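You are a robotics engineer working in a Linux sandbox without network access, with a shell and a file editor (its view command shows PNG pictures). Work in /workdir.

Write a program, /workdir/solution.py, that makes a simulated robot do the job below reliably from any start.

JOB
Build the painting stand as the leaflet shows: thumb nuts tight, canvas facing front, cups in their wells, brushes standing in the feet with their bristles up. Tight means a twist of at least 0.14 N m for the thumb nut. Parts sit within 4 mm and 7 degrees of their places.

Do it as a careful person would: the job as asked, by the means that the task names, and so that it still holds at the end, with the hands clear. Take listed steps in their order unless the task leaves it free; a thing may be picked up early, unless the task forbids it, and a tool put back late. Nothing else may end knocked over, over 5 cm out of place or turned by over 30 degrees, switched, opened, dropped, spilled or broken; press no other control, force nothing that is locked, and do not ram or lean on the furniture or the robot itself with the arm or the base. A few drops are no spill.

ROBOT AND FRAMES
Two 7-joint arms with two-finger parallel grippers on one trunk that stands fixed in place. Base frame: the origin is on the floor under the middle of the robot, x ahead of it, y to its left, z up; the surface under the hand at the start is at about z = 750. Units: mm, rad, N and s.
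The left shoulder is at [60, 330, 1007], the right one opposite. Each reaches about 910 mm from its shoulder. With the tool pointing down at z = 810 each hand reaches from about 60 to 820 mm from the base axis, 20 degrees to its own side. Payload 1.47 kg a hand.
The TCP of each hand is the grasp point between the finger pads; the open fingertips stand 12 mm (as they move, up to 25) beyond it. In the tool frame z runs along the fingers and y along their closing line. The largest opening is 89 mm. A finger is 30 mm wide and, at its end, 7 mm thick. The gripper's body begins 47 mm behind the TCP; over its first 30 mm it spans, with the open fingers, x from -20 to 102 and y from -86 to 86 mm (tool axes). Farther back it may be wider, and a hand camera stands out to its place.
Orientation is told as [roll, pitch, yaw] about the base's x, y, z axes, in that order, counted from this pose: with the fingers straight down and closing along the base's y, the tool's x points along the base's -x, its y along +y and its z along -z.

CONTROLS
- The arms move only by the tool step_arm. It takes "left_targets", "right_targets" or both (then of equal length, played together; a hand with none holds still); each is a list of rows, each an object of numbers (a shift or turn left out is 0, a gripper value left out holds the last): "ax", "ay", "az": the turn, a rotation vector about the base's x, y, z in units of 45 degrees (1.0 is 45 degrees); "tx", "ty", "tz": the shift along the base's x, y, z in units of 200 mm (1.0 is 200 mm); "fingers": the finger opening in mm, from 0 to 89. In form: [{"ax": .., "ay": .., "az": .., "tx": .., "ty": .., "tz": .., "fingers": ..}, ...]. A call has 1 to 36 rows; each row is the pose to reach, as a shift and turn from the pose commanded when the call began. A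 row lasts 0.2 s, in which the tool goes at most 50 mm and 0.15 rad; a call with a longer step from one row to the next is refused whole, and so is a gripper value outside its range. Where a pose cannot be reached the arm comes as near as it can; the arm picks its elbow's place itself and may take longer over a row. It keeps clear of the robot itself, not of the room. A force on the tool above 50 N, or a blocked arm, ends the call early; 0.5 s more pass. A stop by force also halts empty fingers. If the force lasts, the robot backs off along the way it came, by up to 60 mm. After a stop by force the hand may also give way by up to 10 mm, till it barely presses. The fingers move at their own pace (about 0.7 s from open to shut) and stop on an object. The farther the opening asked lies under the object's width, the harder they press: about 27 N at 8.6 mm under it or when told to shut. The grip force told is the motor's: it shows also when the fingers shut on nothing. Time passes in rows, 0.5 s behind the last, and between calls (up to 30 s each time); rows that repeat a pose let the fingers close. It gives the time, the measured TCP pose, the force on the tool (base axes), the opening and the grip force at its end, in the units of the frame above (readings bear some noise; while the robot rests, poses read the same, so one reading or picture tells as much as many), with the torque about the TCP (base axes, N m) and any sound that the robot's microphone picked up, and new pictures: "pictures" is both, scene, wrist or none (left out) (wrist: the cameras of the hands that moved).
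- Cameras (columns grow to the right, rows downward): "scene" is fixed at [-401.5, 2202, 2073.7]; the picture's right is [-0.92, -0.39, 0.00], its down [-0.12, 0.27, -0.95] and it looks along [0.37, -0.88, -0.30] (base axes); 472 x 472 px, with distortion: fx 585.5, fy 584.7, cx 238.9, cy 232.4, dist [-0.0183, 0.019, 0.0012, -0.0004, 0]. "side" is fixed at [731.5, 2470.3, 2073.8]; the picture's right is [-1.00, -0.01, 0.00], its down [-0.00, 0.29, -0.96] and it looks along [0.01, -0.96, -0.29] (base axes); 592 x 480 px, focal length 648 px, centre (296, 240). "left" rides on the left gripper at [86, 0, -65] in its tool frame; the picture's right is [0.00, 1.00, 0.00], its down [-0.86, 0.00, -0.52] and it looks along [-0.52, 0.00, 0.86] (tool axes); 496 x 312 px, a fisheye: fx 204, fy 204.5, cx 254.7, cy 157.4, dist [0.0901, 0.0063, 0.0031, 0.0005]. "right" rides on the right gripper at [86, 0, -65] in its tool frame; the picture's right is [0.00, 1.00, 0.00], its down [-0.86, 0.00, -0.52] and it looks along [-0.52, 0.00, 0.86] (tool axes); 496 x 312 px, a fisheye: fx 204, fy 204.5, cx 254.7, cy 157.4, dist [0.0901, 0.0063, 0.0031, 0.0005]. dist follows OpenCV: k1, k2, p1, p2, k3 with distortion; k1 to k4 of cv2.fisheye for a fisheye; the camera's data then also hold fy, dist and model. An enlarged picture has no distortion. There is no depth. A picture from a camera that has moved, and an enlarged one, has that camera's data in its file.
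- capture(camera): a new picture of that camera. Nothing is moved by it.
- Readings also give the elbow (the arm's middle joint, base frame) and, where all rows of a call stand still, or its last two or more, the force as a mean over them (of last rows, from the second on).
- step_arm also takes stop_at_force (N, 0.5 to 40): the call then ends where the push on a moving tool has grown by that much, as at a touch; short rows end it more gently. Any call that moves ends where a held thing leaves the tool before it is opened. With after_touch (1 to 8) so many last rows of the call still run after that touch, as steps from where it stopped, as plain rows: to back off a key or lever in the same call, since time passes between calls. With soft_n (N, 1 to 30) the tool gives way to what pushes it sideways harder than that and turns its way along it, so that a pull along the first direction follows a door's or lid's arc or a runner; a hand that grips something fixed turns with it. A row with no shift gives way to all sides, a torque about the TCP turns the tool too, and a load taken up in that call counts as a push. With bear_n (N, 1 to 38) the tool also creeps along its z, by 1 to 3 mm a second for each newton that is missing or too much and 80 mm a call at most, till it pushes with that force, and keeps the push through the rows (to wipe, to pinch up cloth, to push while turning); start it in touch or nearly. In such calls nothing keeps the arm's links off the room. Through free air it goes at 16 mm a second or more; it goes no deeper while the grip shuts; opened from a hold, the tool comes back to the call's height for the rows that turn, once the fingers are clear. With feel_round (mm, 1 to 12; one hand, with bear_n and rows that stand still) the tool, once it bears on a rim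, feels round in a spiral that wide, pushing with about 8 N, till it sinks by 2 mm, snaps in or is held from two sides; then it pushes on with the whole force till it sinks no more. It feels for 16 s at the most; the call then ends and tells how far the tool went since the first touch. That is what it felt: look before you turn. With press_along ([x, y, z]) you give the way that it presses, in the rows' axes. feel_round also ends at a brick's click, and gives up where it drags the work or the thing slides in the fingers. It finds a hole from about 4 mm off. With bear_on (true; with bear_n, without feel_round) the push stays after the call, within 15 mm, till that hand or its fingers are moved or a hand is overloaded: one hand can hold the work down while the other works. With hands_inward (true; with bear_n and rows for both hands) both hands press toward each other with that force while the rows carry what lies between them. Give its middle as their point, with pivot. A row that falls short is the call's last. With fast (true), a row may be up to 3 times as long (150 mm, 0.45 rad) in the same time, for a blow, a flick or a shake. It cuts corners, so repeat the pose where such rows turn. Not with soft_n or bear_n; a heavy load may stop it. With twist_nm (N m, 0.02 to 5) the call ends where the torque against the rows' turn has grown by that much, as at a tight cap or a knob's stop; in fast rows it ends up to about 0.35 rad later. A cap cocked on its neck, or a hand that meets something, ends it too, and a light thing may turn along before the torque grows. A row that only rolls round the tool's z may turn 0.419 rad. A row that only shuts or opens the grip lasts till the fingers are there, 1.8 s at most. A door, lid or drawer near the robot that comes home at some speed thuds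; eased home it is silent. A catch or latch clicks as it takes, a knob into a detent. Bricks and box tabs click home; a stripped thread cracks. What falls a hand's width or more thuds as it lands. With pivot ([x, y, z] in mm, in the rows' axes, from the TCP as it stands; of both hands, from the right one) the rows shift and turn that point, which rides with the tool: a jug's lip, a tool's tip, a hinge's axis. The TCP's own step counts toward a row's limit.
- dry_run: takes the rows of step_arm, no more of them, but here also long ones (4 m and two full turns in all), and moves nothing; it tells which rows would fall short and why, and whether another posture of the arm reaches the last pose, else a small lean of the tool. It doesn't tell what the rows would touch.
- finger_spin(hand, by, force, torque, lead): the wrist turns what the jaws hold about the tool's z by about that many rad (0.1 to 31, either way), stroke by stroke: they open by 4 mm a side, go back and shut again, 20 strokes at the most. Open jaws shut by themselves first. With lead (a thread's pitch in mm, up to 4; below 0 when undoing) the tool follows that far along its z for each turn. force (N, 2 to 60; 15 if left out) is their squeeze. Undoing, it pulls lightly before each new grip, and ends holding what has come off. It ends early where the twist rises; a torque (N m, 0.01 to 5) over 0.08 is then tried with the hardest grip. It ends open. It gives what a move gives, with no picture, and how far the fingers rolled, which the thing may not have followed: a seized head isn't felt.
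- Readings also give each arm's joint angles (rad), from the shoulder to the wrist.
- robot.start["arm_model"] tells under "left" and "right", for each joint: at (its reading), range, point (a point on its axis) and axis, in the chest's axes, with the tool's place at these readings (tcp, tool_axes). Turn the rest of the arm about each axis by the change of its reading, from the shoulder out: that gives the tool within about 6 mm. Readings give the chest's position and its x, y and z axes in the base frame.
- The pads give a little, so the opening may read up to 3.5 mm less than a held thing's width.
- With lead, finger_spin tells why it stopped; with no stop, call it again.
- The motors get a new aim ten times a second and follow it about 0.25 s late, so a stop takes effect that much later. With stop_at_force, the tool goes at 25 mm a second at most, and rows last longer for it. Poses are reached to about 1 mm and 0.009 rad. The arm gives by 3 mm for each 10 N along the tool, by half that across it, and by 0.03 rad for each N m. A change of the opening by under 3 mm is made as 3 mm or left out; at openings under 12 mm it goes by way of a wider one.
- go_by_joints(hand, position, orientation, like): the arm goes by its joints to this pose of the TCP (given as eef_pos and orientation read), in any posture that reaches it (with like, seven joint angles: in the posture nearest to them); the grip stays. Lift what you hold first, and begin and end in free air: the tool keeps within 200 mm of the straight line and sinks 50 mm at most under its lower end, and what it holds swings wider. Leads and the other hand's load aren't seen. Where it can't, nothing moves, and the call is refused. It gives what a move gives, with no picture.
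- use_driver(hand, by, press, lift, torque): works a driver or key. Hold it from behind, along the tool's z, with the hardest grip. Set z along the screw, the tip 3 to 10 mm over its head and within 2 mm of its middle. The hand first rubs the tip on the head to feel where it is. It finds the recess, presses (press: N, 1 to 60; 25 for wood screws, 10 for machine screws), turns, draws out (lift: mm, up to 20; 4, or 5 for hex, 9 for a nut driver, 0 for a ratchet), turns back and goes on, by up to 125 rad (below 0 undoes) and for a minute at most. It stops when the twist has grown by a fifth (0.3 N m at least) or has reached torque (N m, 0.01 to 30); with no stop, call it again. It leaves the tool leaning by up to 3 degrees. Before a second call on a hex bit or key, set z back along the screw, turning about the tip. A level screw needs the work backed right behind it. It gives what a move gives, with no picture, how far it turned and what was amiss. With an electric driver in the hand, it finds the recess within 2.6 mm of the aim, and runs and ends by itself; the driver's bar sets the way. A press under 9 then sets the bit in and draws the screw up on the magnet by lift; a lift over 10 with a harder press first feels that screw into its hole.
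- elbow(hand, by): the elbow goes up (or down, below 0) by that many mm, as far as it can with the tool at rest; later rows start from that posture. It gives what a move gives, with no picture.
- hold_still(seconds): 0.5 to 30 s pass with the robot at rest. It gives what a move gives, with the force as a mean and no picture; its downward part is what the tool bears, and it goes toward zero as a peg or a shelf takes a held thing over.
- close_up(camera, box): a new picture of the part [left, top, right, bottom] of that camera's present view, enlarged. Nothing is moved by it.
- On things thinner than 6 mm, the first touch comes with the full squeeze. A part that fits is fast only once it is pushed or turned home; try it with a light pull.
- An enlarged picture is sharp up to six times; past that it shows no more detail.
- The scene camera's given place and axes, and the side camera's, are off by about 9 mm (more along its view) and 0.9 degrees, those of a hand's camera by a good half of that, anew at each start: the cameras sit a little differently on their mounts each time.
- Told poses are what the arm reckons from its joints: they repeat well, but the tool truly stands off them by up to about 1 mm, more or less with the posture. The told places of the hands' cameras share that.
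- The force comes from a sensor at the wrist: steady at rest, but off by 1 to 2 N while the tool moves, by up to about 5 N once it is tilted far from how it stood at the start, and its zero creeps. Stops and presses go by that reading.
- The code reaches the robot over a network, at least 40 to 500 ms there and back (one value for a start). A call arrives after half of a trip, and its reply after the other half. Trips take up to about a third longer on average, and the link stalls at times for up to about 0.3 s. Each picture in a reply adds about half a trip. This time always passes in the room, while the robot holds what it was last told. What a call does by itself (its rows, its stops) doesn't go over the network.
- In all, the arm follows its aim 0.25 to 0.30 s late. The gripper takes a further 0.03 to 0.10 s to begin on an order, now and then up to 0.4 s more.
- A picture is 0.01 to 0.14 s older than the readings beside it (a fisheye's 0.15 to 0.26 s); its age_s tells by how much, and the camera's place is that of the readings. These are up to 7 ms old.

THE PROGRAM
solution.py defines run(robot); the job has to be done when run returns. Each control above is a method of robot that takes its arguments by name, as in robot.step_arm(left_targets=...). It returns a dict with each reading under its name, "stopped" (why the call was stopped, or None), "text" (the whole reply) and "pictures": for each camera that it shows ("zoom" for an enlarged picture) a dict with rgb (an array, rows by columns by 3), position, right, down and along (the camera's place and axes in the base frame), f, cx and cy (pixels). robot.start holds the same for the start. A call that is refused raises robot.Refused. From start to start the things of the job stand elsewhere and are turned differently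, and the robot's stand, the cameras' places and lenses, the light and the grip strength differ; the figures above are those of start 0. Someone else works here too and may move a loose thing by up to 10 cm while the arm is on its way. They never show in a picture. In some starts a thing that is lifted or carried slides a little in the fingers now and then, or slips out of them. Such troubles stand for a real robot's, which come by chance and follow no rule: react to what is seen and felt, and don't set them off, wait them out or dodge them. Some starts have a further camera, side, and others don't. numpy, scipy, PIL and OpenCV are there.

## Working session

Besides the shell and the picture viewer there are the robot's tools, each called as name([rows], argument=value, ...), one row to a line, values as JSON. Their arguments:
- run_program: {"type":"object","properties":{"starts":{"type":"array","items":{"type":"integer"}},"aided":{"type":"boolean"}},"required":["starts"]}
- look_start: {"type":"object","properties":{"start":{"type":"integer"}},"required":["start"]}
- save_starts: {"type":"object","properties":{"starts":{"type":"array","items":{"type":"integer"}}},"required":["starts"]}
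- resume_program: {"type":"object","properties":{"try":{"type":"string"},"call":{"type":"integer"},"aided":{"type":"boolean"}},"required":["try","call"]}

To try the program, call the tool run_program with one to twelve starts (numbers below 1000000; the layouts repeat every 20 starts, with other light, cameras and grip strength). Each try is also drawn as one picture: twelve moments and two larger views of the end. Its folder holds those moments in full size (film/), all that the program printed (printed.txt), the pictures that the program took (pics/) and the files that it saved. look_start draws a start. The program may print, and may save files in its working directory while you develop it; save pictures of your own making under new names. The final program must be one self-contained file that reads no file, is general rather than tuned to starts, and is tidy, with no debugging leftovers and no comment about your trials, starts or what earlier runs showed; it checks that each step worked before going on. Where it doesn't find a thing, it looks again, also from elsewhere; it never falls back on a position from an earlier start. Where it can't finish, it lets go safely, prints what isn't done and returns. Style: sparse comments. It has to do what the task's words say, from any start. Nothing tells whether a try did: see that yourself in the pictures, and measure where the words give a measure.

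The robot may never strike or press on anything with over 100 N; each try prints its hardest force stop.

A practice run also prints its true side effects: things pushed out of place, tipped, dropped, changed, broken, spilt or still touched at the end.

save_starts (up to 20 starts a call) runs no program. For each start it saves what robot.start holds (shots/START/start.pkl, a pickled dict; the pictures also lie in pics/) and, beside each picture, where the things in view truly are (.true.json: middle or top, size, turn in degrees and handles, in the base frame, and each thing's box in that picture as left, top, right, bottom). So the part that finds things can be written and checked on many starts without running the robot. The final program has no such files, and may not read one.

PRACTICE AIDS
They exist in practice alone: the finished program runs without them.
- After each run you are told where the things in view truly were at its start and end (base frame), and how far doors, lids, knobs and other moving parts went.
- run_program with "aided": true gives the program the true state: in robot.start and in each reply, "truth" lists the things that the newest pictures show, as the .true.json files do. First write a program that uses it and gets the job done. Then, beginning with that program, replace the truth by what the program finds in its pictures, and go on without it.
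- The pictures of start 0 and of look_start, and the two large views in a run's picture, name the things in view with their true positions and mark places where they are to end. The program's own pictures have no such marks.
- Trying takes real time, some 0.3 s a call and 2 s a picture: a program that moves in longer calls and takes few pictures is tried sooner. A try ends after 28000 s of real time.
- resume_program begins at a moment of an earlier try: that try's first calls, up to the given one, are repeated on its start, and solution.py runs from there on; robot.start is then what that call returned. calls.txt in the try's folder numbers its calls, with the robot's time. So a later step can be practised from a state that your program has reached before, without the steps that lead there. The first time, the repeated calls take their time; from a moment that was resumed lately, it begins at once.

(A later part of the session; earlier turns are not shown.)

run_program(starts=[0,1,2,3,5,6,9,11,13,14,16,18])

```text
start 0: the program ran to its end; ended at 1753 s after 947 calls; force stops 0; side effects: none; picture: runs/026_start0/film.png
truly, at the start (base frame, mm): upright post middle [642.0, 309.0, 775.0], turned -99.0 degrees; canvas ledge middle [492.0, 315.0, 769.0], turned -90.0 degrees; canvas clamp middle [574.0, -230.0, 769.0], turned -90.0 degrees; head rail middle [368.0, 247.0, 763.0], turned 100.0 degrees; oil dipper cup middle [620.0, -365.0, 776.0], turned -90.0 degrees; middle mast middle [561.0, 310.0, 773.0], turned 0.0 degrees; cross foot middle [517.0, -230.0, 775.0], turned 0.0 degrees; height block middle [486.0, -401.0, 777.0], turned 12.0 degrees; short detail brush middle [638.0, 20.0, 772.0], turned 180.0 degrees; thick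 washer middle [420.0, -155.0, 771.0], turned -90.0 degrees; cross foot middle [469.0, -230.0, 775.0], turned 0.0 degrees; upright post middle [602.0, 309.0, 775.0], turned -99.0 degrees; height block middle [356.0, -364.0, 766.0], turned -101.0 degrees; thick washer middle [420.0, -210.0, 771.0], turned -90.0 degrees; small landscape canvas middle [638.0, -230.0, 812.0], turned -90.0 degrees; oil dipper cup middle [550.0, -365.0, 776.0], turned -90.0 degrees
truly, at the end (base frame, mm): upright post middle [525.0, 86.0, 879.0], turned -90.0 degrees; canvas ledge middle [519.0, 20.0, 831.0], turned -90.0 degrees; canvas clamp middle [574.0, -230.0, 769.0], turned -90.0 degrees; head rail middle [367.0, 247.0, 762.0], turned 100.0 degrees; oil dipper cup middle [519.0, 123.0, 844.0], turned -104.0 degrees; middle mast middle [561.0, 310.0, 773.0], turned 0.0 degrees; cross foot middle [525.0, 120.0, 775.0], turned -90.0 degrees; height block middle [525.0, 85.0, 809.0], turned 0.0 degrees; short detail brush middle [460.0, 120.0, 832.0], turned -90.0 degrees; thick washer middle [420.0, -155.0, 771.0], turned -90.0 degrees; cross foot middle [526.0, -81.0, 775.0], turned -90.0 degrees; upright post middle [524.0, -46.0, 879.0], turned 90.0 degrees; height block middle [525.0, -46.0, 809.0], turned 0.0 degrees; thick washer middle [420.0, -210.0, 771.0], turned -90.0 degrees; small landscape canvas middle [508.0, 21.0, 880.0], turned -90.0 degrees; oil dipper cup middle [518.0, -82.0, 844.0], turned 117.0 degrees
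left post: dropped on purpose
canvas: dropped on purpose
left brush: dropped on purpose
The stand is built.

start 1: the program ran to its end; ended at 978 s after 666 calls; force stops 0; side effects: none; picture: runs/026_start1/film.png
truly, at the start (base frame, mm): upright post middle [642.0, 259.0, 775.0], turned -86.0 degrees; canvas ledge middle [492.0, 265.0, 769.0], turned -90.0 degrees; canvas clamp middle [574.0, -280.0, 769.0], turned -90.0 degrees; head rail middle [396.0, 232.0, 768.0], turned -81.0 degrees; oil dipper cup middle [605.0, -404.0, 776.0], turned 49.0 degrees; middle mast middle [561.0, 260.0, 773.0], turned 0.0 degrees; cross foot middle [726.0, -385.0, 763.0], turned -162.0 degrees; height block middle [367.0, -392.0, 770.0], turned 22.0 degrees; short detail brush middle [638.0, -30.0, 772.0], turned 180.0 degrees; thick washer middle [420.0, -205.0, 771.0], turned -90.0 degrees; cross foot middle [460.0, -289.0, 775.0], turned 0.0 degrees; upright post middle [602.0, 259.0, 775.0], turned -86.0 degrees; height block middle [488.0, -402.0, 777.0], turned 21.0 degrees; thick washer middle [420.0, -260.0, 771.0], turned -90.0 degrees; small landscape canvas middle [638.0, -280.0, 812.0], turned -90.0 degrees; oil dipper cup middle [550.0, -399.0, 776.0], turned 130.0 degrees
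truly, at the end (base frame, mm): upright post middle [526.0, 36.0, 879.0], turned -90.0 degrees; canvas ledge middle [492.0, 265.0, 769.0], turned -90.0 degrees; canvas clamp middle [574.0, -280.0, 769.0], turned -90.0 degrees; head rail middle [396.0, 232.0, 768.0], turned -81.0 degrees; oil dipper cup middle [605.0, -404.0, 776.0], turned 49.0 degrees; middle mast middle [561.0, 260.0, 773.0], turned 0.0 degrees; cross foot middle [525.0, -131.0, 775.0], turned -90.0 degrees; height block middle [526.0, 36.0, 809.0], turned -90.0 degrees; short detail brush middle [461.0, -131.0, 832.0], turned 89.0 degrees; thick washer middle [420.0, -205.0, 771.0], turned -90.0 degrees; cross foot middle [526.0, 69.0, 775.0], turned -90.0 degrees; upright post middle [672.0, 130.0, 756.0], turned 89.0 degrees; height block middle [488.0, -402.0, 777.0], turned 21.0 degrees; thick washer middle [420.0, -260.0, 771.0], turned -90.0 degrees; small landscape canvas middle [638.0, -280.0, 812.0], turned -90.0 degrees; oil dipper cup middle [550.0, -399.0, 776.0], turned 130.0 degrees
left post: dropped on purpose
Not done: right post, right block, ledge, canvas, left cup, right cup.

start 2: the program ran to its end; ended at 1941 s after 1336 calls; force stops 0; side effects: none; picture: runs/026_start2/film.png
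truly, at the start (base frame, mm): upright post middle [692.0, 309.0, 775.0], turned -90.0 degrees; canvas ledge middle [542.0, 315.0, 769.0], turned -90.0 degrees; canvas clamp middle [624.0, -230.0, 769.0], turned -90.0 degrees; head rail middle [431.0, 222.0, 765.0], turned 78.0 degrees; oil dipper cup middle [670.0, -365.0, 776.0], turned -90.0 degrees; middle mast middle [611.0, 310.0, 773.0], turned 0.0 degrees; cross foot middle [763.0, -362.0, 763.0], turned 26.0 degrees; height block middle [414.0, -324.0, 765.0], turned 52.0 degrees; short detail brush middle [688.0, 20.0, 772.0], turned 180.0 degrees; thick washer middle [470.0, -155.0, 771.0], turned -90.0 degrees; cross foot middle [519.0, -230.0, 775.0], turned 0.0 degrees; upright post middle [652.0, 309.0, 775.0], turned -90.0 degrees; height block middle [531.0, -383.0, 777.0], turned -75.0 degrees; thick washer middle [470.0, -210.0, 771.0], turned -90.0 degrees; small landscape canvas middle [688.0, -230.0, 812.0], turned -90.0 degrees; oil dipper cup middle [613.0, -345.0, 776.0], turned 79.0 degrees
truly, at the end (base frame, mm): upright post middle [574.0, 86.0, 879.0], turned -90.0 degrees; canvas ledge middle [569.0, 20.0, 831.0], turned -90.0 degrees; canvas clamp middle [624.0, -230.0, 769.0], turned -90.0 degrees; head rail middle [431.0, 222.0, 765.0], turned 78.0 degrees; oil dipper cup middle [670.0, -365.0, 776.0], turned -90.0 degrees; middle mast middle [611.0, 310.0, 773.0], turned 0.0 degrees; cross foot middle [576.0, -80.0, 775.0], turned -90.0 degrees; height block middle [574.0, 86.0, 809.0], turned 0.0 degrees; short detail brush middle [511.0, 120.0, 832.0], turned 60.0 degrees; thick washer middle [470.0, -155.0, 771.0], turned -90.0 degrees; cross foot middle [575.0, 120.0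, 775.0], turned -90.0 degrees; upright post middle [574.0, -46.0, 879.0], turned 0.0 degrees; height block middle [575.0, -46.0, 809.0], turned -90.0 degrees; thick washer middle [470.0, -210.0, 771.0], turned -90.0 degrees; small landscape canvas middle [688.0, -230.0, 812.0], turned -90.0 degrees; oil dipper cup middle [613.0, -345.0, 776.0], turned 79.0 degrees
left foot: the right arm was stopped on its way: stopped (right hand): the held thing left the tool; the commanded pose is now the measured one
left post: dropped on purpose
left block: the block is not between the fingers
ledge: the ledge is not between the fingers
ledge: no loose ledge is to be found
ledge: no loose ledge is to be found
left brush: dropped on purpose
right brush: the fingers did not close on the brush as they should
right brush: the fingers did not close on the brush as they should
right brush: the fingers did not close on the brush as they should
right brush: the fingers did not close on the brush as they should
right brush: the fingers met something on their way to the brush
Not done: ledge, canvas, left cup, right cup, right brush.

start 3: the program ran to its end; ended at 1962 s after 1497 calls; force stops 0; side effects: none; picture: runs/026_start3/film.png
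truly, at the start (base frame, mm): upright post middle [642.0, 359.0, 775.0], turned -101.0 degrees; canvas ledge middle [492.0, 365.0, 769.0], turned -90.0 degrees; canvas clamp middle [574.0, -180.0, 769.0], turned -90.0 degrees; head rail middle [355.0, 387.0, 756.0], turned 101.0 degrees; oil dipper cup middle [620.0, -315.0, 776.0], turned -90.0 degrees; middle mast middle [561.0, 360.0, 773.0], turned 0.0 degrees; cross foot middle [517.0, -180.0, 775.0], turned 0.0 degrees; height block middle [417.0, -349.0, 777.0], turned -21.0 degrees; short detail brush middle [638.0, 70.0, 772.0], turned 180.0 degrees; thick washer middle [420.0, -105.0, 771.0], turned -90.0 degrees; cross foot middle [469.0, -180.0, 775.0], turned 0.0 degrees; upright post middle [602.0, 359.0, 775.0], turned -101.0 degrees; height block middle [355.0, -345.0, 765.0], turned -126.0 degrees; thick washer middle [420.0, -160.0, 771.0], turned -90.0 degrees; small landscape canvas middle [638.0, -180.0, 812.0], turned -90.0 degrees; oil dipper cup middle [550.0, -315.0, 776.0], turned -90.0 degrees
truly, at the end (base frame, mm): upright post middle [525.0, 138.0, 879.0], turned -90.0 degrees; canvas ledge middle [520.0, 71.0, 831.0], turned -90.0 degrees; canvas clamp middle [574.0, -180.0, 769.0], turned -90.0 degrees; head rail middle [355.0, 387.0, 756.0], turned 101.0 degrees; oil dipper cup middle [520.0, -31.0, 844.0], turned -51.0 degrees; middle mast middle [561.0, 360.0, 773.0], turned 0.0 degrees; cross foot middle [524.0, -30.0, 775.0], turned -90.0 degrees; height block middle [525.0, 137.0, 809.0], turned 0.0 degrees; short detail brush middle [462.0, 170.0, 832.0], turned -90.0 degrees; thick washer middle [420.0, -105.0, 771.0], turned -90.0 degrees; cross foot middle [525.0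, 170.0, 775.0], turned -90.0 degrees; upright post middle [526.0, 6.0, 879.0], turned -90.0 degrees; height block middle [525.0, 5.0, 809.0], turned -180.0 degrees; thick washer middle [420.0, -160.0, 771.0], turned -90.0 degrees; small landscape canvas middle [508.0, 71.0, 880.0], turned -90.0 degrees; oil dipper cup middle [519.0, 173.0, 844.0], turned -137.0 degrees
left post: dropped on purpose
right post: the fingers did not close on the post as they should
right post: dropped on purpose
canvas: dropped on purpose
left cup: dropped on purpose
right cup: dropped on purpose
left brush: dropped on purpose
right brush: dropped on purpose
right brush: the brush has slid too far in the fingers
right brush: the left arm finds no free way
right brush: the right brush does not go in
Not done: right brush.

start 5: the program ran to its end; ended at 2225 s after 1822 calls; force stops 0; side effects: none; picture: runs/026_start5/film.png
truly, at the start (base frame, mm): upright post middle [642.0, 209.0, 775.0], turned -107.0 degrees; canvas ledge middle [492.0, 215.0, 769.0], turned -90.0 degrees; canvas clamp middle [674.0, -530.0, 767.0], turned -15.0 degrees; head rail middle [357.0, 45.0, 756.0], turned -83.0 degrees; oil dipper cup middle [636.0, -452.0, 776.0], turned 88.0 degrees; middle mast middle [561.0, 210.0, 773.0], turned 0.0 degrees; cross foot middle [735.0, -371.0, 763.0], turned 119.0 degrees; height block middle [494.0, -505.0, 777.0], turned -149.0 degrees; short detail brush middle [638.0, -80.0, 772.0], turned 180.0 degrees; thick washer middle [420.0, -255.0, 771.0], turned -90.0 degrees; cross foot middle [360.0, -193.0, 763.0], turned 9.0 degrees; upright post middle [602.0, 209.0, 775.0], turned -107.0 degrees; height block middle [590.0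, -386.0, 777.0], turned 174.0 degrees; thick washer middle [420.0, -310.0, 771.0], turned -90.0 degrees; small landscape canvas middle [638.0, -330.0, 812.0], turned -90.0 degrees; oil dipper cup middle [550.0, -465.0, 776.0], turned -90.0 degrees
truly, at the end (base frame, mm): upright post middle [524.0, -146.0, 879.0], turned -90.0 degrees; canvas ledge middle [492.0, 215.0, 769.0], turned -90.0 degrees; canvas clamp middle [675.0, -530.0, 767.0], turned -15.0 degrees; head rail middle [357.0, 45.0, 756.0], turned -83.0 degrees; oil dipper cup middle [636.0, -452.0, 776.0], turned 88.0 degrees; middle mast middle [561.0, 210.0, 773.0], turned 0.0 degrees; cross foot middle [524.0, -180.0, 775.0], turned -90.0 degrees; height block middle [586.0, -41.0, 777.0], turned -149.0 degrees; short detail brush middle [461.0, 20.0, 832.0], turned 61.0 degrees; thick washer middle [420.0, -255.0, 771.0], turned -90.0 degrees; cross foot middle [525.0, 20.0, 775.0], turned -90.0 degrees; upright post middle [551.0, -117.0, 800.0], turned -168.0 degrees; height block middle [524.0, -146.0, 809.0], turned -90.0 degrees; thick washer middle [420.0, -310.0, 771.0], turned -90.0 degrees; small landscape canvas middle [638.0, -330.0, 812.0], turned -90.0 degrees; oil dipper cup middle [550.0, -465.0, 776.0], turned -90.0 degrees
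left post: dropped on purpose
left post: the left post does not go in
left post: the left post does not sit in its place
left post: the left post does not sit in its place
left post: the post is not between the fingers
left post: the left post does not sit in its place
left post: the left post does not go in
left post: the left post does not sit in its place
right block: the right block does not go in
left brush: dropped on purpose
right brush: dropped on purpose
Not done: left post, left block, ledge, canvas, left cup, right cup, right brush.

start 6: the program ran to its end; ended at 2147 s after 1407 calls; force stops 1, the hardest at 58 N; side effects: none; picture: runs/026_start6/film.png
truly, at the start (base frame, mm): upright post middle [542.0, 309.0, 775.0], turned -86.0 degrees; canvas ledge middle [392.0, 315.0, 769.0], turned -90.0 degrees; canvas clamp middle [474.0, -230.0, 769.0], turned -90.0 degrees; head rail middle [283.0, 342.0, 766.0], turned 112.0 degrees; oil dipper cup middle [520.0, -365.0, 776.0], turned -90.0 degrees; middle mast middle [461.0, 310.0, 773.0], turned 0.0 degrees; cross foot middle [417.0, -230.0, 775.0], turned 0.0 degrees; height block middle [264.0, -271.0, 765.0], turned 49.0 degrees; short detail brush middle [538.0, 20.0, 772.0], turned 180.0 degrees; thick washer middle [320.0, -155.0, 771.0], turned -90.0 degrees; cross foot middle [369.0, -230.0, 775.0], turned 0.0 degrees; upright post middle [502.0, 309.0, 775.0], turned -86.0 degrees; height block middle [297.0, -405.0, 777.0], turned 74.0 degrees; thick washer middle [320.0, -210.0, 771.0], turned -90.0 degrees; small landscape canvas middle [538.0, -230.0, 812.0], turned -90.0 degrees; oil dipper cup middle [450.0, -365.0, 776.0], turned -90.0 degrees
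truly, at the end (base frame, mm): upright post middle [397.0, -45.0, 882.0], turned 90.0 degrees; canvas ledge middle [404.0, 21.0, 834.0], turned -90.0 degrees; canvas clamp middle [475.0, -230.0, 769.0], turned -90.0 degrees; head rail middle [282.0, 341.0, 766.0], turned 112.0 degrees; oil dipper cup middle [520.0, -365.0, 776.0], turned -90.0 degrees; middle mast middle [461.0, 310.0, 773.0], turned 0.0 degrees; cross foot middle [424.0, 120.0, 784.0], turned -90.0 degrees; height block middle [415.0, -46.0, 814.0], turned 0.0 degrees; short detail brush middle [351.0, 120.0, 833.0], turned -15.0 degrees; thick washer middle [320.0, -155.0, 771.0], turned -90.0 degrees; cross foot middle [424.0, -80.0, 784.0], turned -90.0 degrees; upright post middle [397.0, 87.0, 882.0], turned -90.0 degrees; height block middle [415.0, 86.0, 814.0], turned -90.0 degrees; thick washer middle [320.0, -210.0, 771.0], turned -90.0 degrees; small landscape canvas middle [538.0, -230.0, 812.0], turned -90.0 degrees; oil dipper cup middle [450.0, -365.0, 776.0], turned -90.0 degrees
left post: dropped on purpose
ledge: the ledge is not between the fingers
ledge: no loose ledge is to be found
ledge: no loose ledge is to be found
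left brush: the left brush does not go in
left brush: the left brush does not go in
right brush: the fingers met something on their way to the brush
Trouble: the left brush has left its place.
left brush: the left arm was stopped on its way: stopped (left hand): the force on the tool passed its limit at 58 N (the readings are from after the stop); the commanded pose is now the measured one
left brush: the fingers met something on their way to the brush
left brush: the brush can not be gripped where it lies
left brush: the brush can not be gripped where it lies
left brush: the brush can not be gripped where it lies
right brush: the brush can not be gripped where it lies
right brush: the brush can not be gripped where it lies
right brush: the fingers met something on their way to the brush
right brush: the brush can not be gripped where it lies
right brush: the fingers did not close on the brush as they should
right brush: the brush can not be gripped where it lies
right brush: the brush can not be gripped where it lies
Not done: ledge, canvas, left cup, right cup, left brush, right brush.

start 9: the program ran to its end; ended at 1949 s after 1309 calls; force stops 0; side effects: none; picture: runs/026_start9/film.png
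truly, at the start (base frame, mm): upright post middle [742.0, 409.0, 775.0], turned -85.0 degrees; canvas ledge middle [591.0, 415.0, 769.0], turned -90.0 degrees; canvas clamp middle [674.0, -130.0, 769.0], turned -90.0 degrees; head rail middle [520.0, 385.0, 768.0], turned -90.0 degrees; oil dipper cup middle [720.0, -265.0, 776.0], turned -90.0 degrees; middle mast middle [661.0, 410.0, 773.0], turned 0.0 degrees; cross foot middle [617.0, -130.0, 775.0], turned 0.0 degrees; height block middle [577.0, -273.0, 777.0], turned 12.0 degrees; short detail brush middle [738.0, 120.0, 772.0], turned 180.0 degrees; thick washer middle [520.0, -55.0, 771.0], turned -90.0 degrees; cross foot middle [569.0, -130.0, 775.0], turned 0.0 degrees; upright post middle [702.0, 409.0, 775.0], turned -85.0 degrees; height block middle [499.0, -286.0, 777.0], turned -127.0 degrees; thick washer middle [520.0, -110.0, 771.0], turned -90.0 degrees; small landscape canvas middle [738.0, -130.0, 812.0], turned -90.0 degrees; oil dipper cup middle [650.0, -265.0, 776.0], turned -90.0 degrees
truly, at the end (base frame, mm): upright post middle [624.0, 186.0, 879.0], turned -90.0 degrees; canvas ledge middle [619.0, 120.0, 831.0], turned -90.0 degrees; canvas clamp middle [674.0, -130.0, 769.0], turned -90.0 degrees; head rail middle [520.0, 385.0, 768.0], turned -90.0 degrees; oil dipper cup middle [619.0, 18.0, 844.0], turned 37.0 degrees; middle mast middle [661.0, 410.0, 773.0], turned 0.0 degrees; cross foot middle [625.0, 20.0, 775.0], turned -90.0 degrees; height block middle [625.0, 53.0, 809.0], turned -180.0 degrees; short detail brush middle [560.0, 221.0, 832.0], turned -105.0 degrees; thick washer middle [520.0, -55.0, 771.0], turned -90.0 degrees; cross foot middle [624.0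, 220.0, 775.0], turned -91.0 degrees; upright post middle [625.0, 54.0, 879.0], turned 0.0 degrees; height block middle [625.0, 185.0, 809.0], turned -180.0 degrees; thick washer middle [520.0, -110.0, 771.0], turned -90.0 degrees; small landscape canvas middle [608.0, 120.0, 880.0], turned -89.0 degrees; oil dipper cup middle [618.0, 222.0, 844.0], turned -124.0 degrees
left post: dropped on purpose
ledge: the fingers met something on their way to the ledge
ledge: the left arm was stopped on its way: stopped (left hand): the held thing left the tool; the commanded pose is now the measured one
canvas: dropped on purpose
left cup: dropped on purpose
left brush: dropped on purpose
Not done: right brush.

start 11: the program ran to its end; ended at 1991 s after 1189 calls; force stops 0; side effects: none; picture: runs/026_start11/film.png
truly, at the start (base frame, mm): upright post middle [542.0, 359.0, 775.0], turned -89.0 degrees; canvas ledge middle [392.0, 365.0, 769.0], turned -90.0 degrees; canvas clamp middle [474.0, -180.0, 769.0], turned -90.0 degrees; head rail middle [268.0, 344.0, 763.0], turned 103.0 degrees; oil dipper cup middle [507.0, -327.0, 776.0], turned -56.0 degrees; middle mast middle [461.0, 360.0, 773.0], turned 0.0 degrees; cross foot middle [417.0, -180.0, 775.0], turned 0.0 degrees; height block middle [400.0, -345.0, 777.0], turned 21.0 degrees; short detail brush middle [538.0, 70.0, 772.0], turned 180.0 degrees; thick washer middle [320.0, -105.0, 771.0], turned -90.0 degrees; cross foot middle [369.0, -180.0, 775.0], turned 0.0 degrees; upright post middle [502.0, 359.0, 775.0], turned -89.0 degrees; height block middle [270.0, -214.0, 770.0], turned 91.0 degrees; thick washer middle [320.0, -160.0, 771.0], turned -90.0 degrees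; small landscape canvas middle [538.0, -180.0, 812.0], turned -90.0 degrees; oil dipper cup middle [450.0, -315.0, 776.0], turned -90.0 degrees
truly, at the end (base frame, mm): upright post middle [424.0, 3.0, 879.0], turned 90.0 degrees; canvas ledge middle [419.0, 69.0, 831.0], turned -90.0 degrees; canvas clamp middle [475.0, -180.0, 769.0], turned -90.0 degrees; head rail middle [267.0, 345.0, 763.0], turned 102.0 degrees; oil dipper cup middle [418.0, -33.0, 844.0], turned 172.0 degrees; middle mast middle [461.0, 360.0, 773.0], turned 0.0 degrees; cross foot middle [425.0, 170.0, 775.0], turned -90.0 degrees; height block middle [425.0, 4.0, 809.0], turned 0.0 degrees; short detail brush middle [361.0, -32.0, 832.0], turned 15.0 degrees; thick washer middle [320.0, -105.0, 771.0], turned -90.0 degrees; cross foot middle [425.0, -30.0, 775.0], turned -90.0 degrees; upright post middle [425.0, 135.0, 879.0], turned -90.0 degrees; height block middle [425.0, 136.0, 809.0], turned 180.0 degrees; thick washer middle [320.0, -160.0, 771.0], turned -90.0 degrees; small landscape canvas middle [455.0, -151.0, 784.0], turned -26.0 degrees; oil dipper cup middle [419.0, 171.0, 844.0], turned -104.0 degrees
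left post: dropped on purpose
canvas: dropped on purpose
right brush: dropped on purpose
Not done: canvas.

start 13: the program ran to its end; ended at 2046 s after 1189 calls; force stops 0; side effects: none; picture: runs/026_start13/film.png
truly, at the start (base frame, mm): upright post middle [642.0, 309.0, 775.0], turned -88.0 degrees; canvas ledge middle [492.0, 315.0, 769.0], turned -90.0 degrees; canvas clamp middle [574.0, -230.0, 769.0], turned -90.0 degrees; head rail middle [399.0, 312.0, 768.0], turned -104.0 degrees; oil dipper cup middle [620.0, -365.0, 776.0], turned -90.0 degrees; middle mast middle [561.0, 310.0, 773.0], turned 0.0 degrees; cross foot middle [614.0, -472.0, 759.0], turned 84.0 degrees; height block middle [370.0, -289.0, 765.0], turned 14.0 degrees; short detail brush middle [638.0, 20.0, 772.0], turned 180.0 degrees; thick washer middle [420.0, -155.0, 771.0], turned -90.0 degrees; cross foot middle [469.0, -230.0, 775.0], turned 0.0 degrees; upright post middle [602.0, 309.0, 775.0], turned -88.0 degrees; height block middle [453.0, -377.0, 777.0], turned -38.0 degrees; thick washer middle [420.0, -210.0, 771.0], turned -90.0 degrees; small landscape canvas middle [638.0, -230.0, 812.0], turned -90.0 degrees; oil dipper cup middle [550.0, -365.0, 776.0], turned -90.0 degrees
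truly, at the end (base frame, mm): upright post middle [525.0, 85.0, 879.0], turned -90.0 degrees; canvas ledge middle [519.0, 19.0, 831.0], turned -90.0 degrees; canvas clamp middle [574.0, -230.0, 769.0], turned -90.0 degrees; head rail middle [399.0, 312.0, 768.0], turned -104.0 degrees; oil dipper cup middle [519.0, 121.0, 844.0], turned -105.0 degrees; middle mast middle [561.0, 310.0, 773.0], turned 0.0 degrees; cross foot middle [525.0, -81.0, 775.0], turned -90.0 degrees; height block middle [524.0, -47.0, 809.0], turned -89.0 degrees; short detail brush middle [461.0, 120.0, 832.0], turned -90.0 degrees; thick washer middle [420.0, -155.0, 771.0], turned -90.0 degrees; cross foot middle [525.0, 119.0, 775.0], turned -90.0 degrees; upright post middle [525.0, -47.0, 879.0], turned -180.0 degrees; height block middle [525.0, 86.0, 809.0], turned 180.0 degrees; thick washer middle [420.0, -210.0, 771.0], turned -90.0 degrees; small landscape canvas middle [507.0, 19.0, 880.0], turned -90.0 degrees; oil dipper cup middle [518.0, -82.0, 844.0], turned -144.0 degrees
left post: dropped on purpose
canvas: dropped on purpose
right cup: dropped on purpose
left brush: dropped on purpose
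right brush: dropped on purpose
The stand is built.

start 14: the program ran to its end; ended at 1702 s after 851 calls; force stops 0; side effects: none; picture: runs/026_start14/film.png
truly, at the start (base frame, mm): upright post middle [642.0, 259.0, 775.0], turned -93.0 degrees; canvas ledge middle [492.0, 265.0, 769.0], turned -90.0 degrees; canvas clamp middle [574.0, -280.0, 769.0], turned -90.0 degrees; head rail middle [420.0, 235.0, 768.0], turned -90.0 degrees; oil dipper cup middle [620.0, -415.0, 776.0], turned -90.0 degrees; middle mast middle [561.0, 260.0, 773.0], turned 0.0 degrees; cross foot middle [517.0, -280.0, 775.0], turned 0.0 degrees; height block middle [356.0, -349.0, 765.0], turned -85.0 degrees; short detail brush middle [638.0, -30.0, 772.0], turned 180.0 degrees; thick washer middle [420.0, -205.0, 771.0], turned -90.0 degrees; cross foot middle [336.0, -214.0, 759.0], turned 148.0 degrees; upright post middle [602.0, 259.0, 775.0], turned -93.0 degrees; height block middle [363.0, -457.0, 765.0], turned -122.0 degrees; thick washer middle [420.0, -260.0, 771.0], turned -90.0 degrees; small landscape canvas middle [638.0, -280.0, 812.0], turned -90.0 degrees; oil dipper cup middle [550.0, -415.0, 776.0], turned -90.0 degrees
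truly, at the end (base frame, mm): upright post middle [525.0, 35.0, 879.0], turned -90.0 degrees; canvas ledge middle [492.0, 265.0, 769.0], turned -90.0 degrees; canvas clamp middle [574.0, -280.0, 769.0], turned -90.0 degrees; head rail middle [420.0, 235.0, 768.0], turned -90.0 degrees; oil dipper cup middle [620.0, -415.0, 776.0], turned -90.0 degrees; middle mast middle [561.0, 260.0, 773.0], turned 0.0 degrees; cross foot middle [525.0, 70.0, 775.0], turned -90.0 degrees; height block middle [525.0, 35.0, 809.0], turned -180.0 degrees; short detail brush middle [461.0, 70.0, 832.0], turned 60.0 degrees; thick washer middle [420.0, -205.0, 771.0], turned -90.0 degrees; cross foot middle [525.0, -131.0, 775.0], turned -90.0 degrees; upright post middle [671.0, 151.0, 756.0], turned -74.0 degrees; height block middle [363.0, -457.0, 765.0], turned -122.0 degrees; thick washer middle [420.0, -260.0, 771.0], turned -90.0 degrees; small landscape canvas middle [638.0, -280.0, 812.0], turned -90.0 degrees; oil dipper cup middle [550.0, -415.0, 776.0], turned -90.0 degrees
left post: dropped on purpose
right post: dropped on purpose
left brush: dropped on purpose
Not done: right post, right block, ledge, canvas, left cup, right cup, right brush.

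start 16: the program ran to its end; ended at 2303 s after 1293 calls; force stops 0; side effects: none; picture: runs/026_start16/film.png
truly, at the start (base frame, mm): upright post middle [742.0, 259.0, 775.0], turned -87.0 degrees; canvas ledge middle [592.0, 265.0, 769.0], turned -90.0 degrees; canvas clamp middle [674.0, -280.0, 769.0], turned -90.0 degrees; head rail middle [520.0, 235.0, 768.0], turned -90.0 degrees; oil dipper cup middle [720.0, -415.0, 776.0], turned -90.0 degrees; middle mast middle [661.0, 260.0, 773.0], turned 0.0 degrees; cross foot middle [617.0, -280.0, 775.0], turned 0.0 degrees; height block middle [585.0, -420.0, 777.0], turned -90.0 degrees; short detail brush middle [738.0, -30.0, 772.0], turned 180.0 degrees; thick washer middle [520.0, -205.0, 771.0], turned -90.0 degrees; cross foot middle [569.0, -280.0, 775.0], turned 0.0 degrees; upright post middle [702.0, 259.0, 775.0], turned -87.0 degrees; height block middle [472.0, -393.0, 771.0], turned 7.0 degrees; thick washer middle [520.0, -260.0, 771.0], turned -90.0 degrees; small landscape canvas middle [738.0, -280.0, 812.0], turned -90.0 degrees; oil dipper cup middle [637.0, -435.0, 776.0], turned -125.0 degrees
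truly, at the end (base frame, mm): upright post middle [624.0, 37.0, 879.0], turned -90.0 degrees; canvas ledge middle [619.0, -29.0, 831.0], turned -90.0 degrees; canvas clamp middle [674.0, -280.0, 769.0], turned -90.0 degrees; head rail middle [520.0, 235.0, 768.0], turned -90.0 degrees; oil dipper cup middle [619.0, -132.0, 844.0], turned 54.0 degrees; middle mast middle [661.0, 260.0, 773.0], turned 0.0 degrees; cross foot middle [624.0, -130.0, 775.0], turned -90.0 degrees; height block middle [625.0, -96.0, 809.0], turned 90.0 degrees; short detail brush middle [790.0, -81.0, 753.0], turned 170.0 degrees; thick washer middle [518.0, -202.0, 771.0], turned -86.0 degrees; cross foot middle [625.0, 70.0, 775.0], turned -90.0 degrees; upright post middle [625.0, -95.0, 879.0], turned -180.0 degrees; height block middle [624.0, 36.0, 809.0], turned 180.0 degrees; thick washer middle [517.0, -263.0, 771.0], turned -88.0 degrees; small landscape canvas middle [591.0, -253.0, 778.0], turned -52.0 degrees; oil dipper cup middle [618.0, 73.0, 844.0], turned -93.0 degrees
left post: dropped on purpose
canvas: dropped on purpose
canvas: no loose canvas is to be found
right brush: dropped on purpose
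right brush: the brush is not where it was
right brush: the brush is not where it was
Not done: canvas, right brush.

start 18: the program ran to its end; ended at 2259 s after 1287 calls; force stops 0; side effects: none; picture: runs/026_start18/film.png
truly, at the start (base frame, mm): upright post middle [542.0, 309.0, 775.0], turned -92.0 degrees; canvas ledge middle [392.0, 315.0, 769.0], turned -90.0 degrees; canvas clamp middle [442.0, -444.0, 765.0], turned -169.0 degrees; head rail middle [282.0, 223.0, 763.0], turned -90.0 degrees; oil dipper cup middle [520.0, -365.0, 776.0], turned -90.0 degrees; middle mast middle [461.0, 310.0, 773.0], turned 0.0 degrees; cross foot middle [417.0, -230.0, 775.0], turned 0.0 degrees; height block middle [368.0, -351.0, 777.0], turned 99.0 degrees; short detail brush middle [538.0, 20.0, 772.0], turned 180.0 degrees; thick washer middle [320.0, -155.0, 771.0], turned -90.0 degrees; cross foot middle [251.0, -209.0, 763.0], turned -2.0 degrees; upright post middle [502.0, 309.0, 775.0], turned -92.0 degrees; height block middle [295.0, -390.0, 777.0], turned -141.0 degrees; thick washer middle [320.0, -210.0, 771.0], turned -90.0 degrees; small landscape canvas middle [538.0, -230.0, 812.0], turned -90.0 degrees; oil dipper cup middle [450.0, -365.0, 776.0], turned -90.0 degrees
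truly, at the end (base frame, mm): upright post middle [424.0, -46.0, 879.0], turned 90.0 degrees; canvas ledge middle [420.0, 19.0, 831.0], turned -90.0 degrees; canvas clamp middle [442.0, -445.0, 764.0], turned -169.0 degrees; head rail middle [282.0, 223.0, 763.0], turned -90.0 degrees; oil dipper cup middle [419.0, -83.0, 844.0], turned 133.0 degrees; middle mast middle [461.0, 310.0, 773.0], turned 0.0 degrees; cross foot middle [426.0, 120.0, 775.0], turned -90.0 degrees; height block middle [426.0, 86.0, 809.0], turned 90.0 degrees; short detail brush middle [359.0, 123.0, 832.0], turned 15.0 degrees; thick washer middle [320.0, -155.0, 771.0], turned -90.0 degrees; cross foot middle [424.0, -80.0, 775.0], turned -91.0 degrees; upright post middle [426.0, 86.0, 879.0], turned -90.0 degrees; height block middle [424.0, -46.0, 809.0], turned 180.0 degrees; thick washer middle [320.0, -210.0, 771.0], turned -90.0 degrees; small landscape canvas middle [540.0, -365.0, 812.0], turned -94.0 degrees; oil dipper cup middle [420.0, 122.0, 844.0], turned -121.0 degrees
left post: dropped on purpose
right post: dropped on purpose
canvas: the canvas is not where it was
canvas: no loose canvas is to be found
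canvas: no loose canvas is to be found
left brush: dropped on purpose
Not done: canvas.
```

```bash
cd /workdir && cat sm.py && cat dr.py && ls runs/026_start1 | head -60
```

```text
"""python3 sm.py RUN [from-seat]: compact summary of each start's log"""
import sys,glob,re
for d in sorted(glob.glob(f'runs/{int(sys.argv[1]):03d}_start*'),key=lambda d:int(d.split('start')[1])):
    if len(sys.argv)>3 and d.split('start')[1] not in sys.argv[3].split(','): continue
    out=[];cur=d[5:]+':';on=len(sys.argv)<3 or sys.argv[2]=='-';last=''
    for l in open(d+'/log.txt'):
        m=re.match(r'\[(\d+) (\d+)s c(\d+)\] (.*)',l)
        if not m: continue
        n,t,c,x=m.groups();w=x.split();last=f'end #{n} {t}s cpu{c}'
        f=lambda s:re.sub(r'\s+',' ',s).replace('[ ','[').replace(' ]',']')
        if w[0]=='=====':
            if on or not out: out.append(cur)
            cur=f' #{n} '+' '.join(w[1:])+':'; on=on or sys.argv[2] in x
        elif w[0]=='plan': cur+=f' {w[2][0].upper()}'+('-DETOUR' if 'DETOUR' in x else '')
        elif w[0]=='take':
            if float(w[-1])<0.8: cur+=' take'+w[-1]
        elif w[0]=='down':
            if w[1]!='None': cur+=' DOWNSTOP'
        elif w[0]=='measure':
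            s=re.search(r'\] (\d\.\d\d)',x[x.index(']')+1:]).group(1); cur+=' m' if float(s)>0.72 else ' m'+s[1:]
        elif w[0]=='watched':
            if w[1]!='True': cur+=' unwatched'
        elif w[0]=='descent': cur+=f' d{float(w[3]):.1f}'+('' if w[1]=='True' else '~')
        elif w[0]=='wiggled': cur+=f' w{float(w[1]):.1f}'
        elif w[0]=='after':
            v=[float(a) for a in re.search(r'\[(.*?)\]',x).group(1).split()];s=max(eval(re.findall(r'\[.*?\]',x)[1]))
            cur+=' ok' if max(map(abs,v[:3]))<1 and max(map(abs,v[3:5]))<30 and s>0.7 else ' after[%.1f %.1f %.1f|%.0f %.0f %.0f]%.2f'%(*v,s)
        elif w[0] in('TROUBLE','STOPPED','REFUSED'): cur+=f' <#{n} '+f(x)[:110].replace('TROUBLE ','')+'>'
        elif w[0] in('inspect','search','set'): cur+=' '+w[0]
        elif w[0]=='spun': cur+=' spun('+f(' '.join(w[1:]))[:int(60)]+')'
    print('\n'.join(out+[cur,'  '+last]))
"""python3 dr.py RUN [starts]: what followed each drop"""
import sys,glob,re
for d in sorted(glob.glob(f'runs/{int(sys.argv[1]):03d}_start*'),key=lambda d:int(d.split('start')[1])):
    if len(sys.argv)>2 and d.split('start')[1] not in sys.argv[2].split(','): continue
    cur=None;seat=None;out=[];mid=''
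    for l in open(d+'/log.txt'):
        m=re.match(r'\[(\d+) (\d+)s c(\d+)\] (.*)',l)
        if not m: continue
        n,t,c,x=m.groups();w=x.split()
        f=lambda s:re.sub(r'\s+',' ',s).replace('[ ','[').replace(' ]',']').replace('. ',' ').replace('.]',']')
        if w[0]=='=====':
            if x!=seat and cur: out.append(cur);cur=None
            seat=x
        if w[0]=='DROP': cur=f' #{n} {seat[6:]} L{float(w[3]):.0f} '+f(re.search(r'\[.*?\]',x).group())+':'
        elif cur is None: continue
        elif w[0]=='found':
            v=re.findall(r'\[(.*?)\]',x); cur+=' F(%s %s up%s %s)'%(w[1] if w[1] not in seat else '',[round(float(a)) for a in v[0].split()],[round(float(a),1) for a in v[1].split()],x.split(']')[-1].split()[0])
        elif w[0]=='inspect': cur+=' i'+x.split(']')[1].split()[0][1:]
        elif w[0]=='plan': cur+=' '+w[2][0].upper()+('' if w[3]=='direct' else '-'+w[3][:3])
        elif w[0] in('drag','roll'): cur+=' '+w[0]
        elif w[0]=='TROUBLE' and 'purpose' not in x:
            s=' <'+' '.join(w[-4:])+'>'
            if not cur.endswith(s): cur+=s
        elif w[0]=='STOPPED': cur+=' STOP'
    print(d[5:]);print('\n'.join(o.replace(', ',' ') for o in out+([cur] if cur else [])))
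calls.txt
d0029_calibrate.jpg
d0054_calibrate.jpg
d0104_take.jpg
d0115_measure.jpg
d0127_measure.jpg
d0152_after.jpg
d0159_take.jpg
d0171_measure.jpg
d0183_measure.jpg
d0191_measure.jpg
d0199_measure.jpg
d0212_after.jpg
d0219_take.jpg
d0255_take.jpg
d0265_measure.jpg
d0275_measure.jpg
d0286_after.jpg
d0308_inspect.jpg
d0314_inspect.jpg
d0338_inspect.jpg
d0344_inspect.jpg
d0359_inspect.jpg
d0365_inspect.jpg
d0388_inspect.jpg
d0395_inspect.jpg
d0417_inspect.jpg
d0424_inspect.jpg
d0446_inspect.jpg
d0462_inspect.jpg
d0486_inspect.jpg
d0493_inspect.jpg
d0510_inspect.jpg
d0517_inspect.jpg
d0534_take.jpg
d0544_measure.jpg
d0553_measure.jpg
d0559_measure.jpg
d0571_after.jpg
d0578_take.jpg
d0589_measure.jpg
d0599_measure.jpg
d0605_measure.jpg
d0616_after.jpg
d0624_take.jpg
d0634_measure.jpg
d0645_measure.jpg
d0651_measure.jpg
d0662_after.jpg
film
film.png
k0061_leaflet.pkl
k0099_survey.pkl
k0104_take.pkl
k0115_measure.pkl
k0127_measure.pkl
k0152_after.pkl
k0152_left_foot.pkl
k0159_take.pkl
k0171_measure.pkl
```

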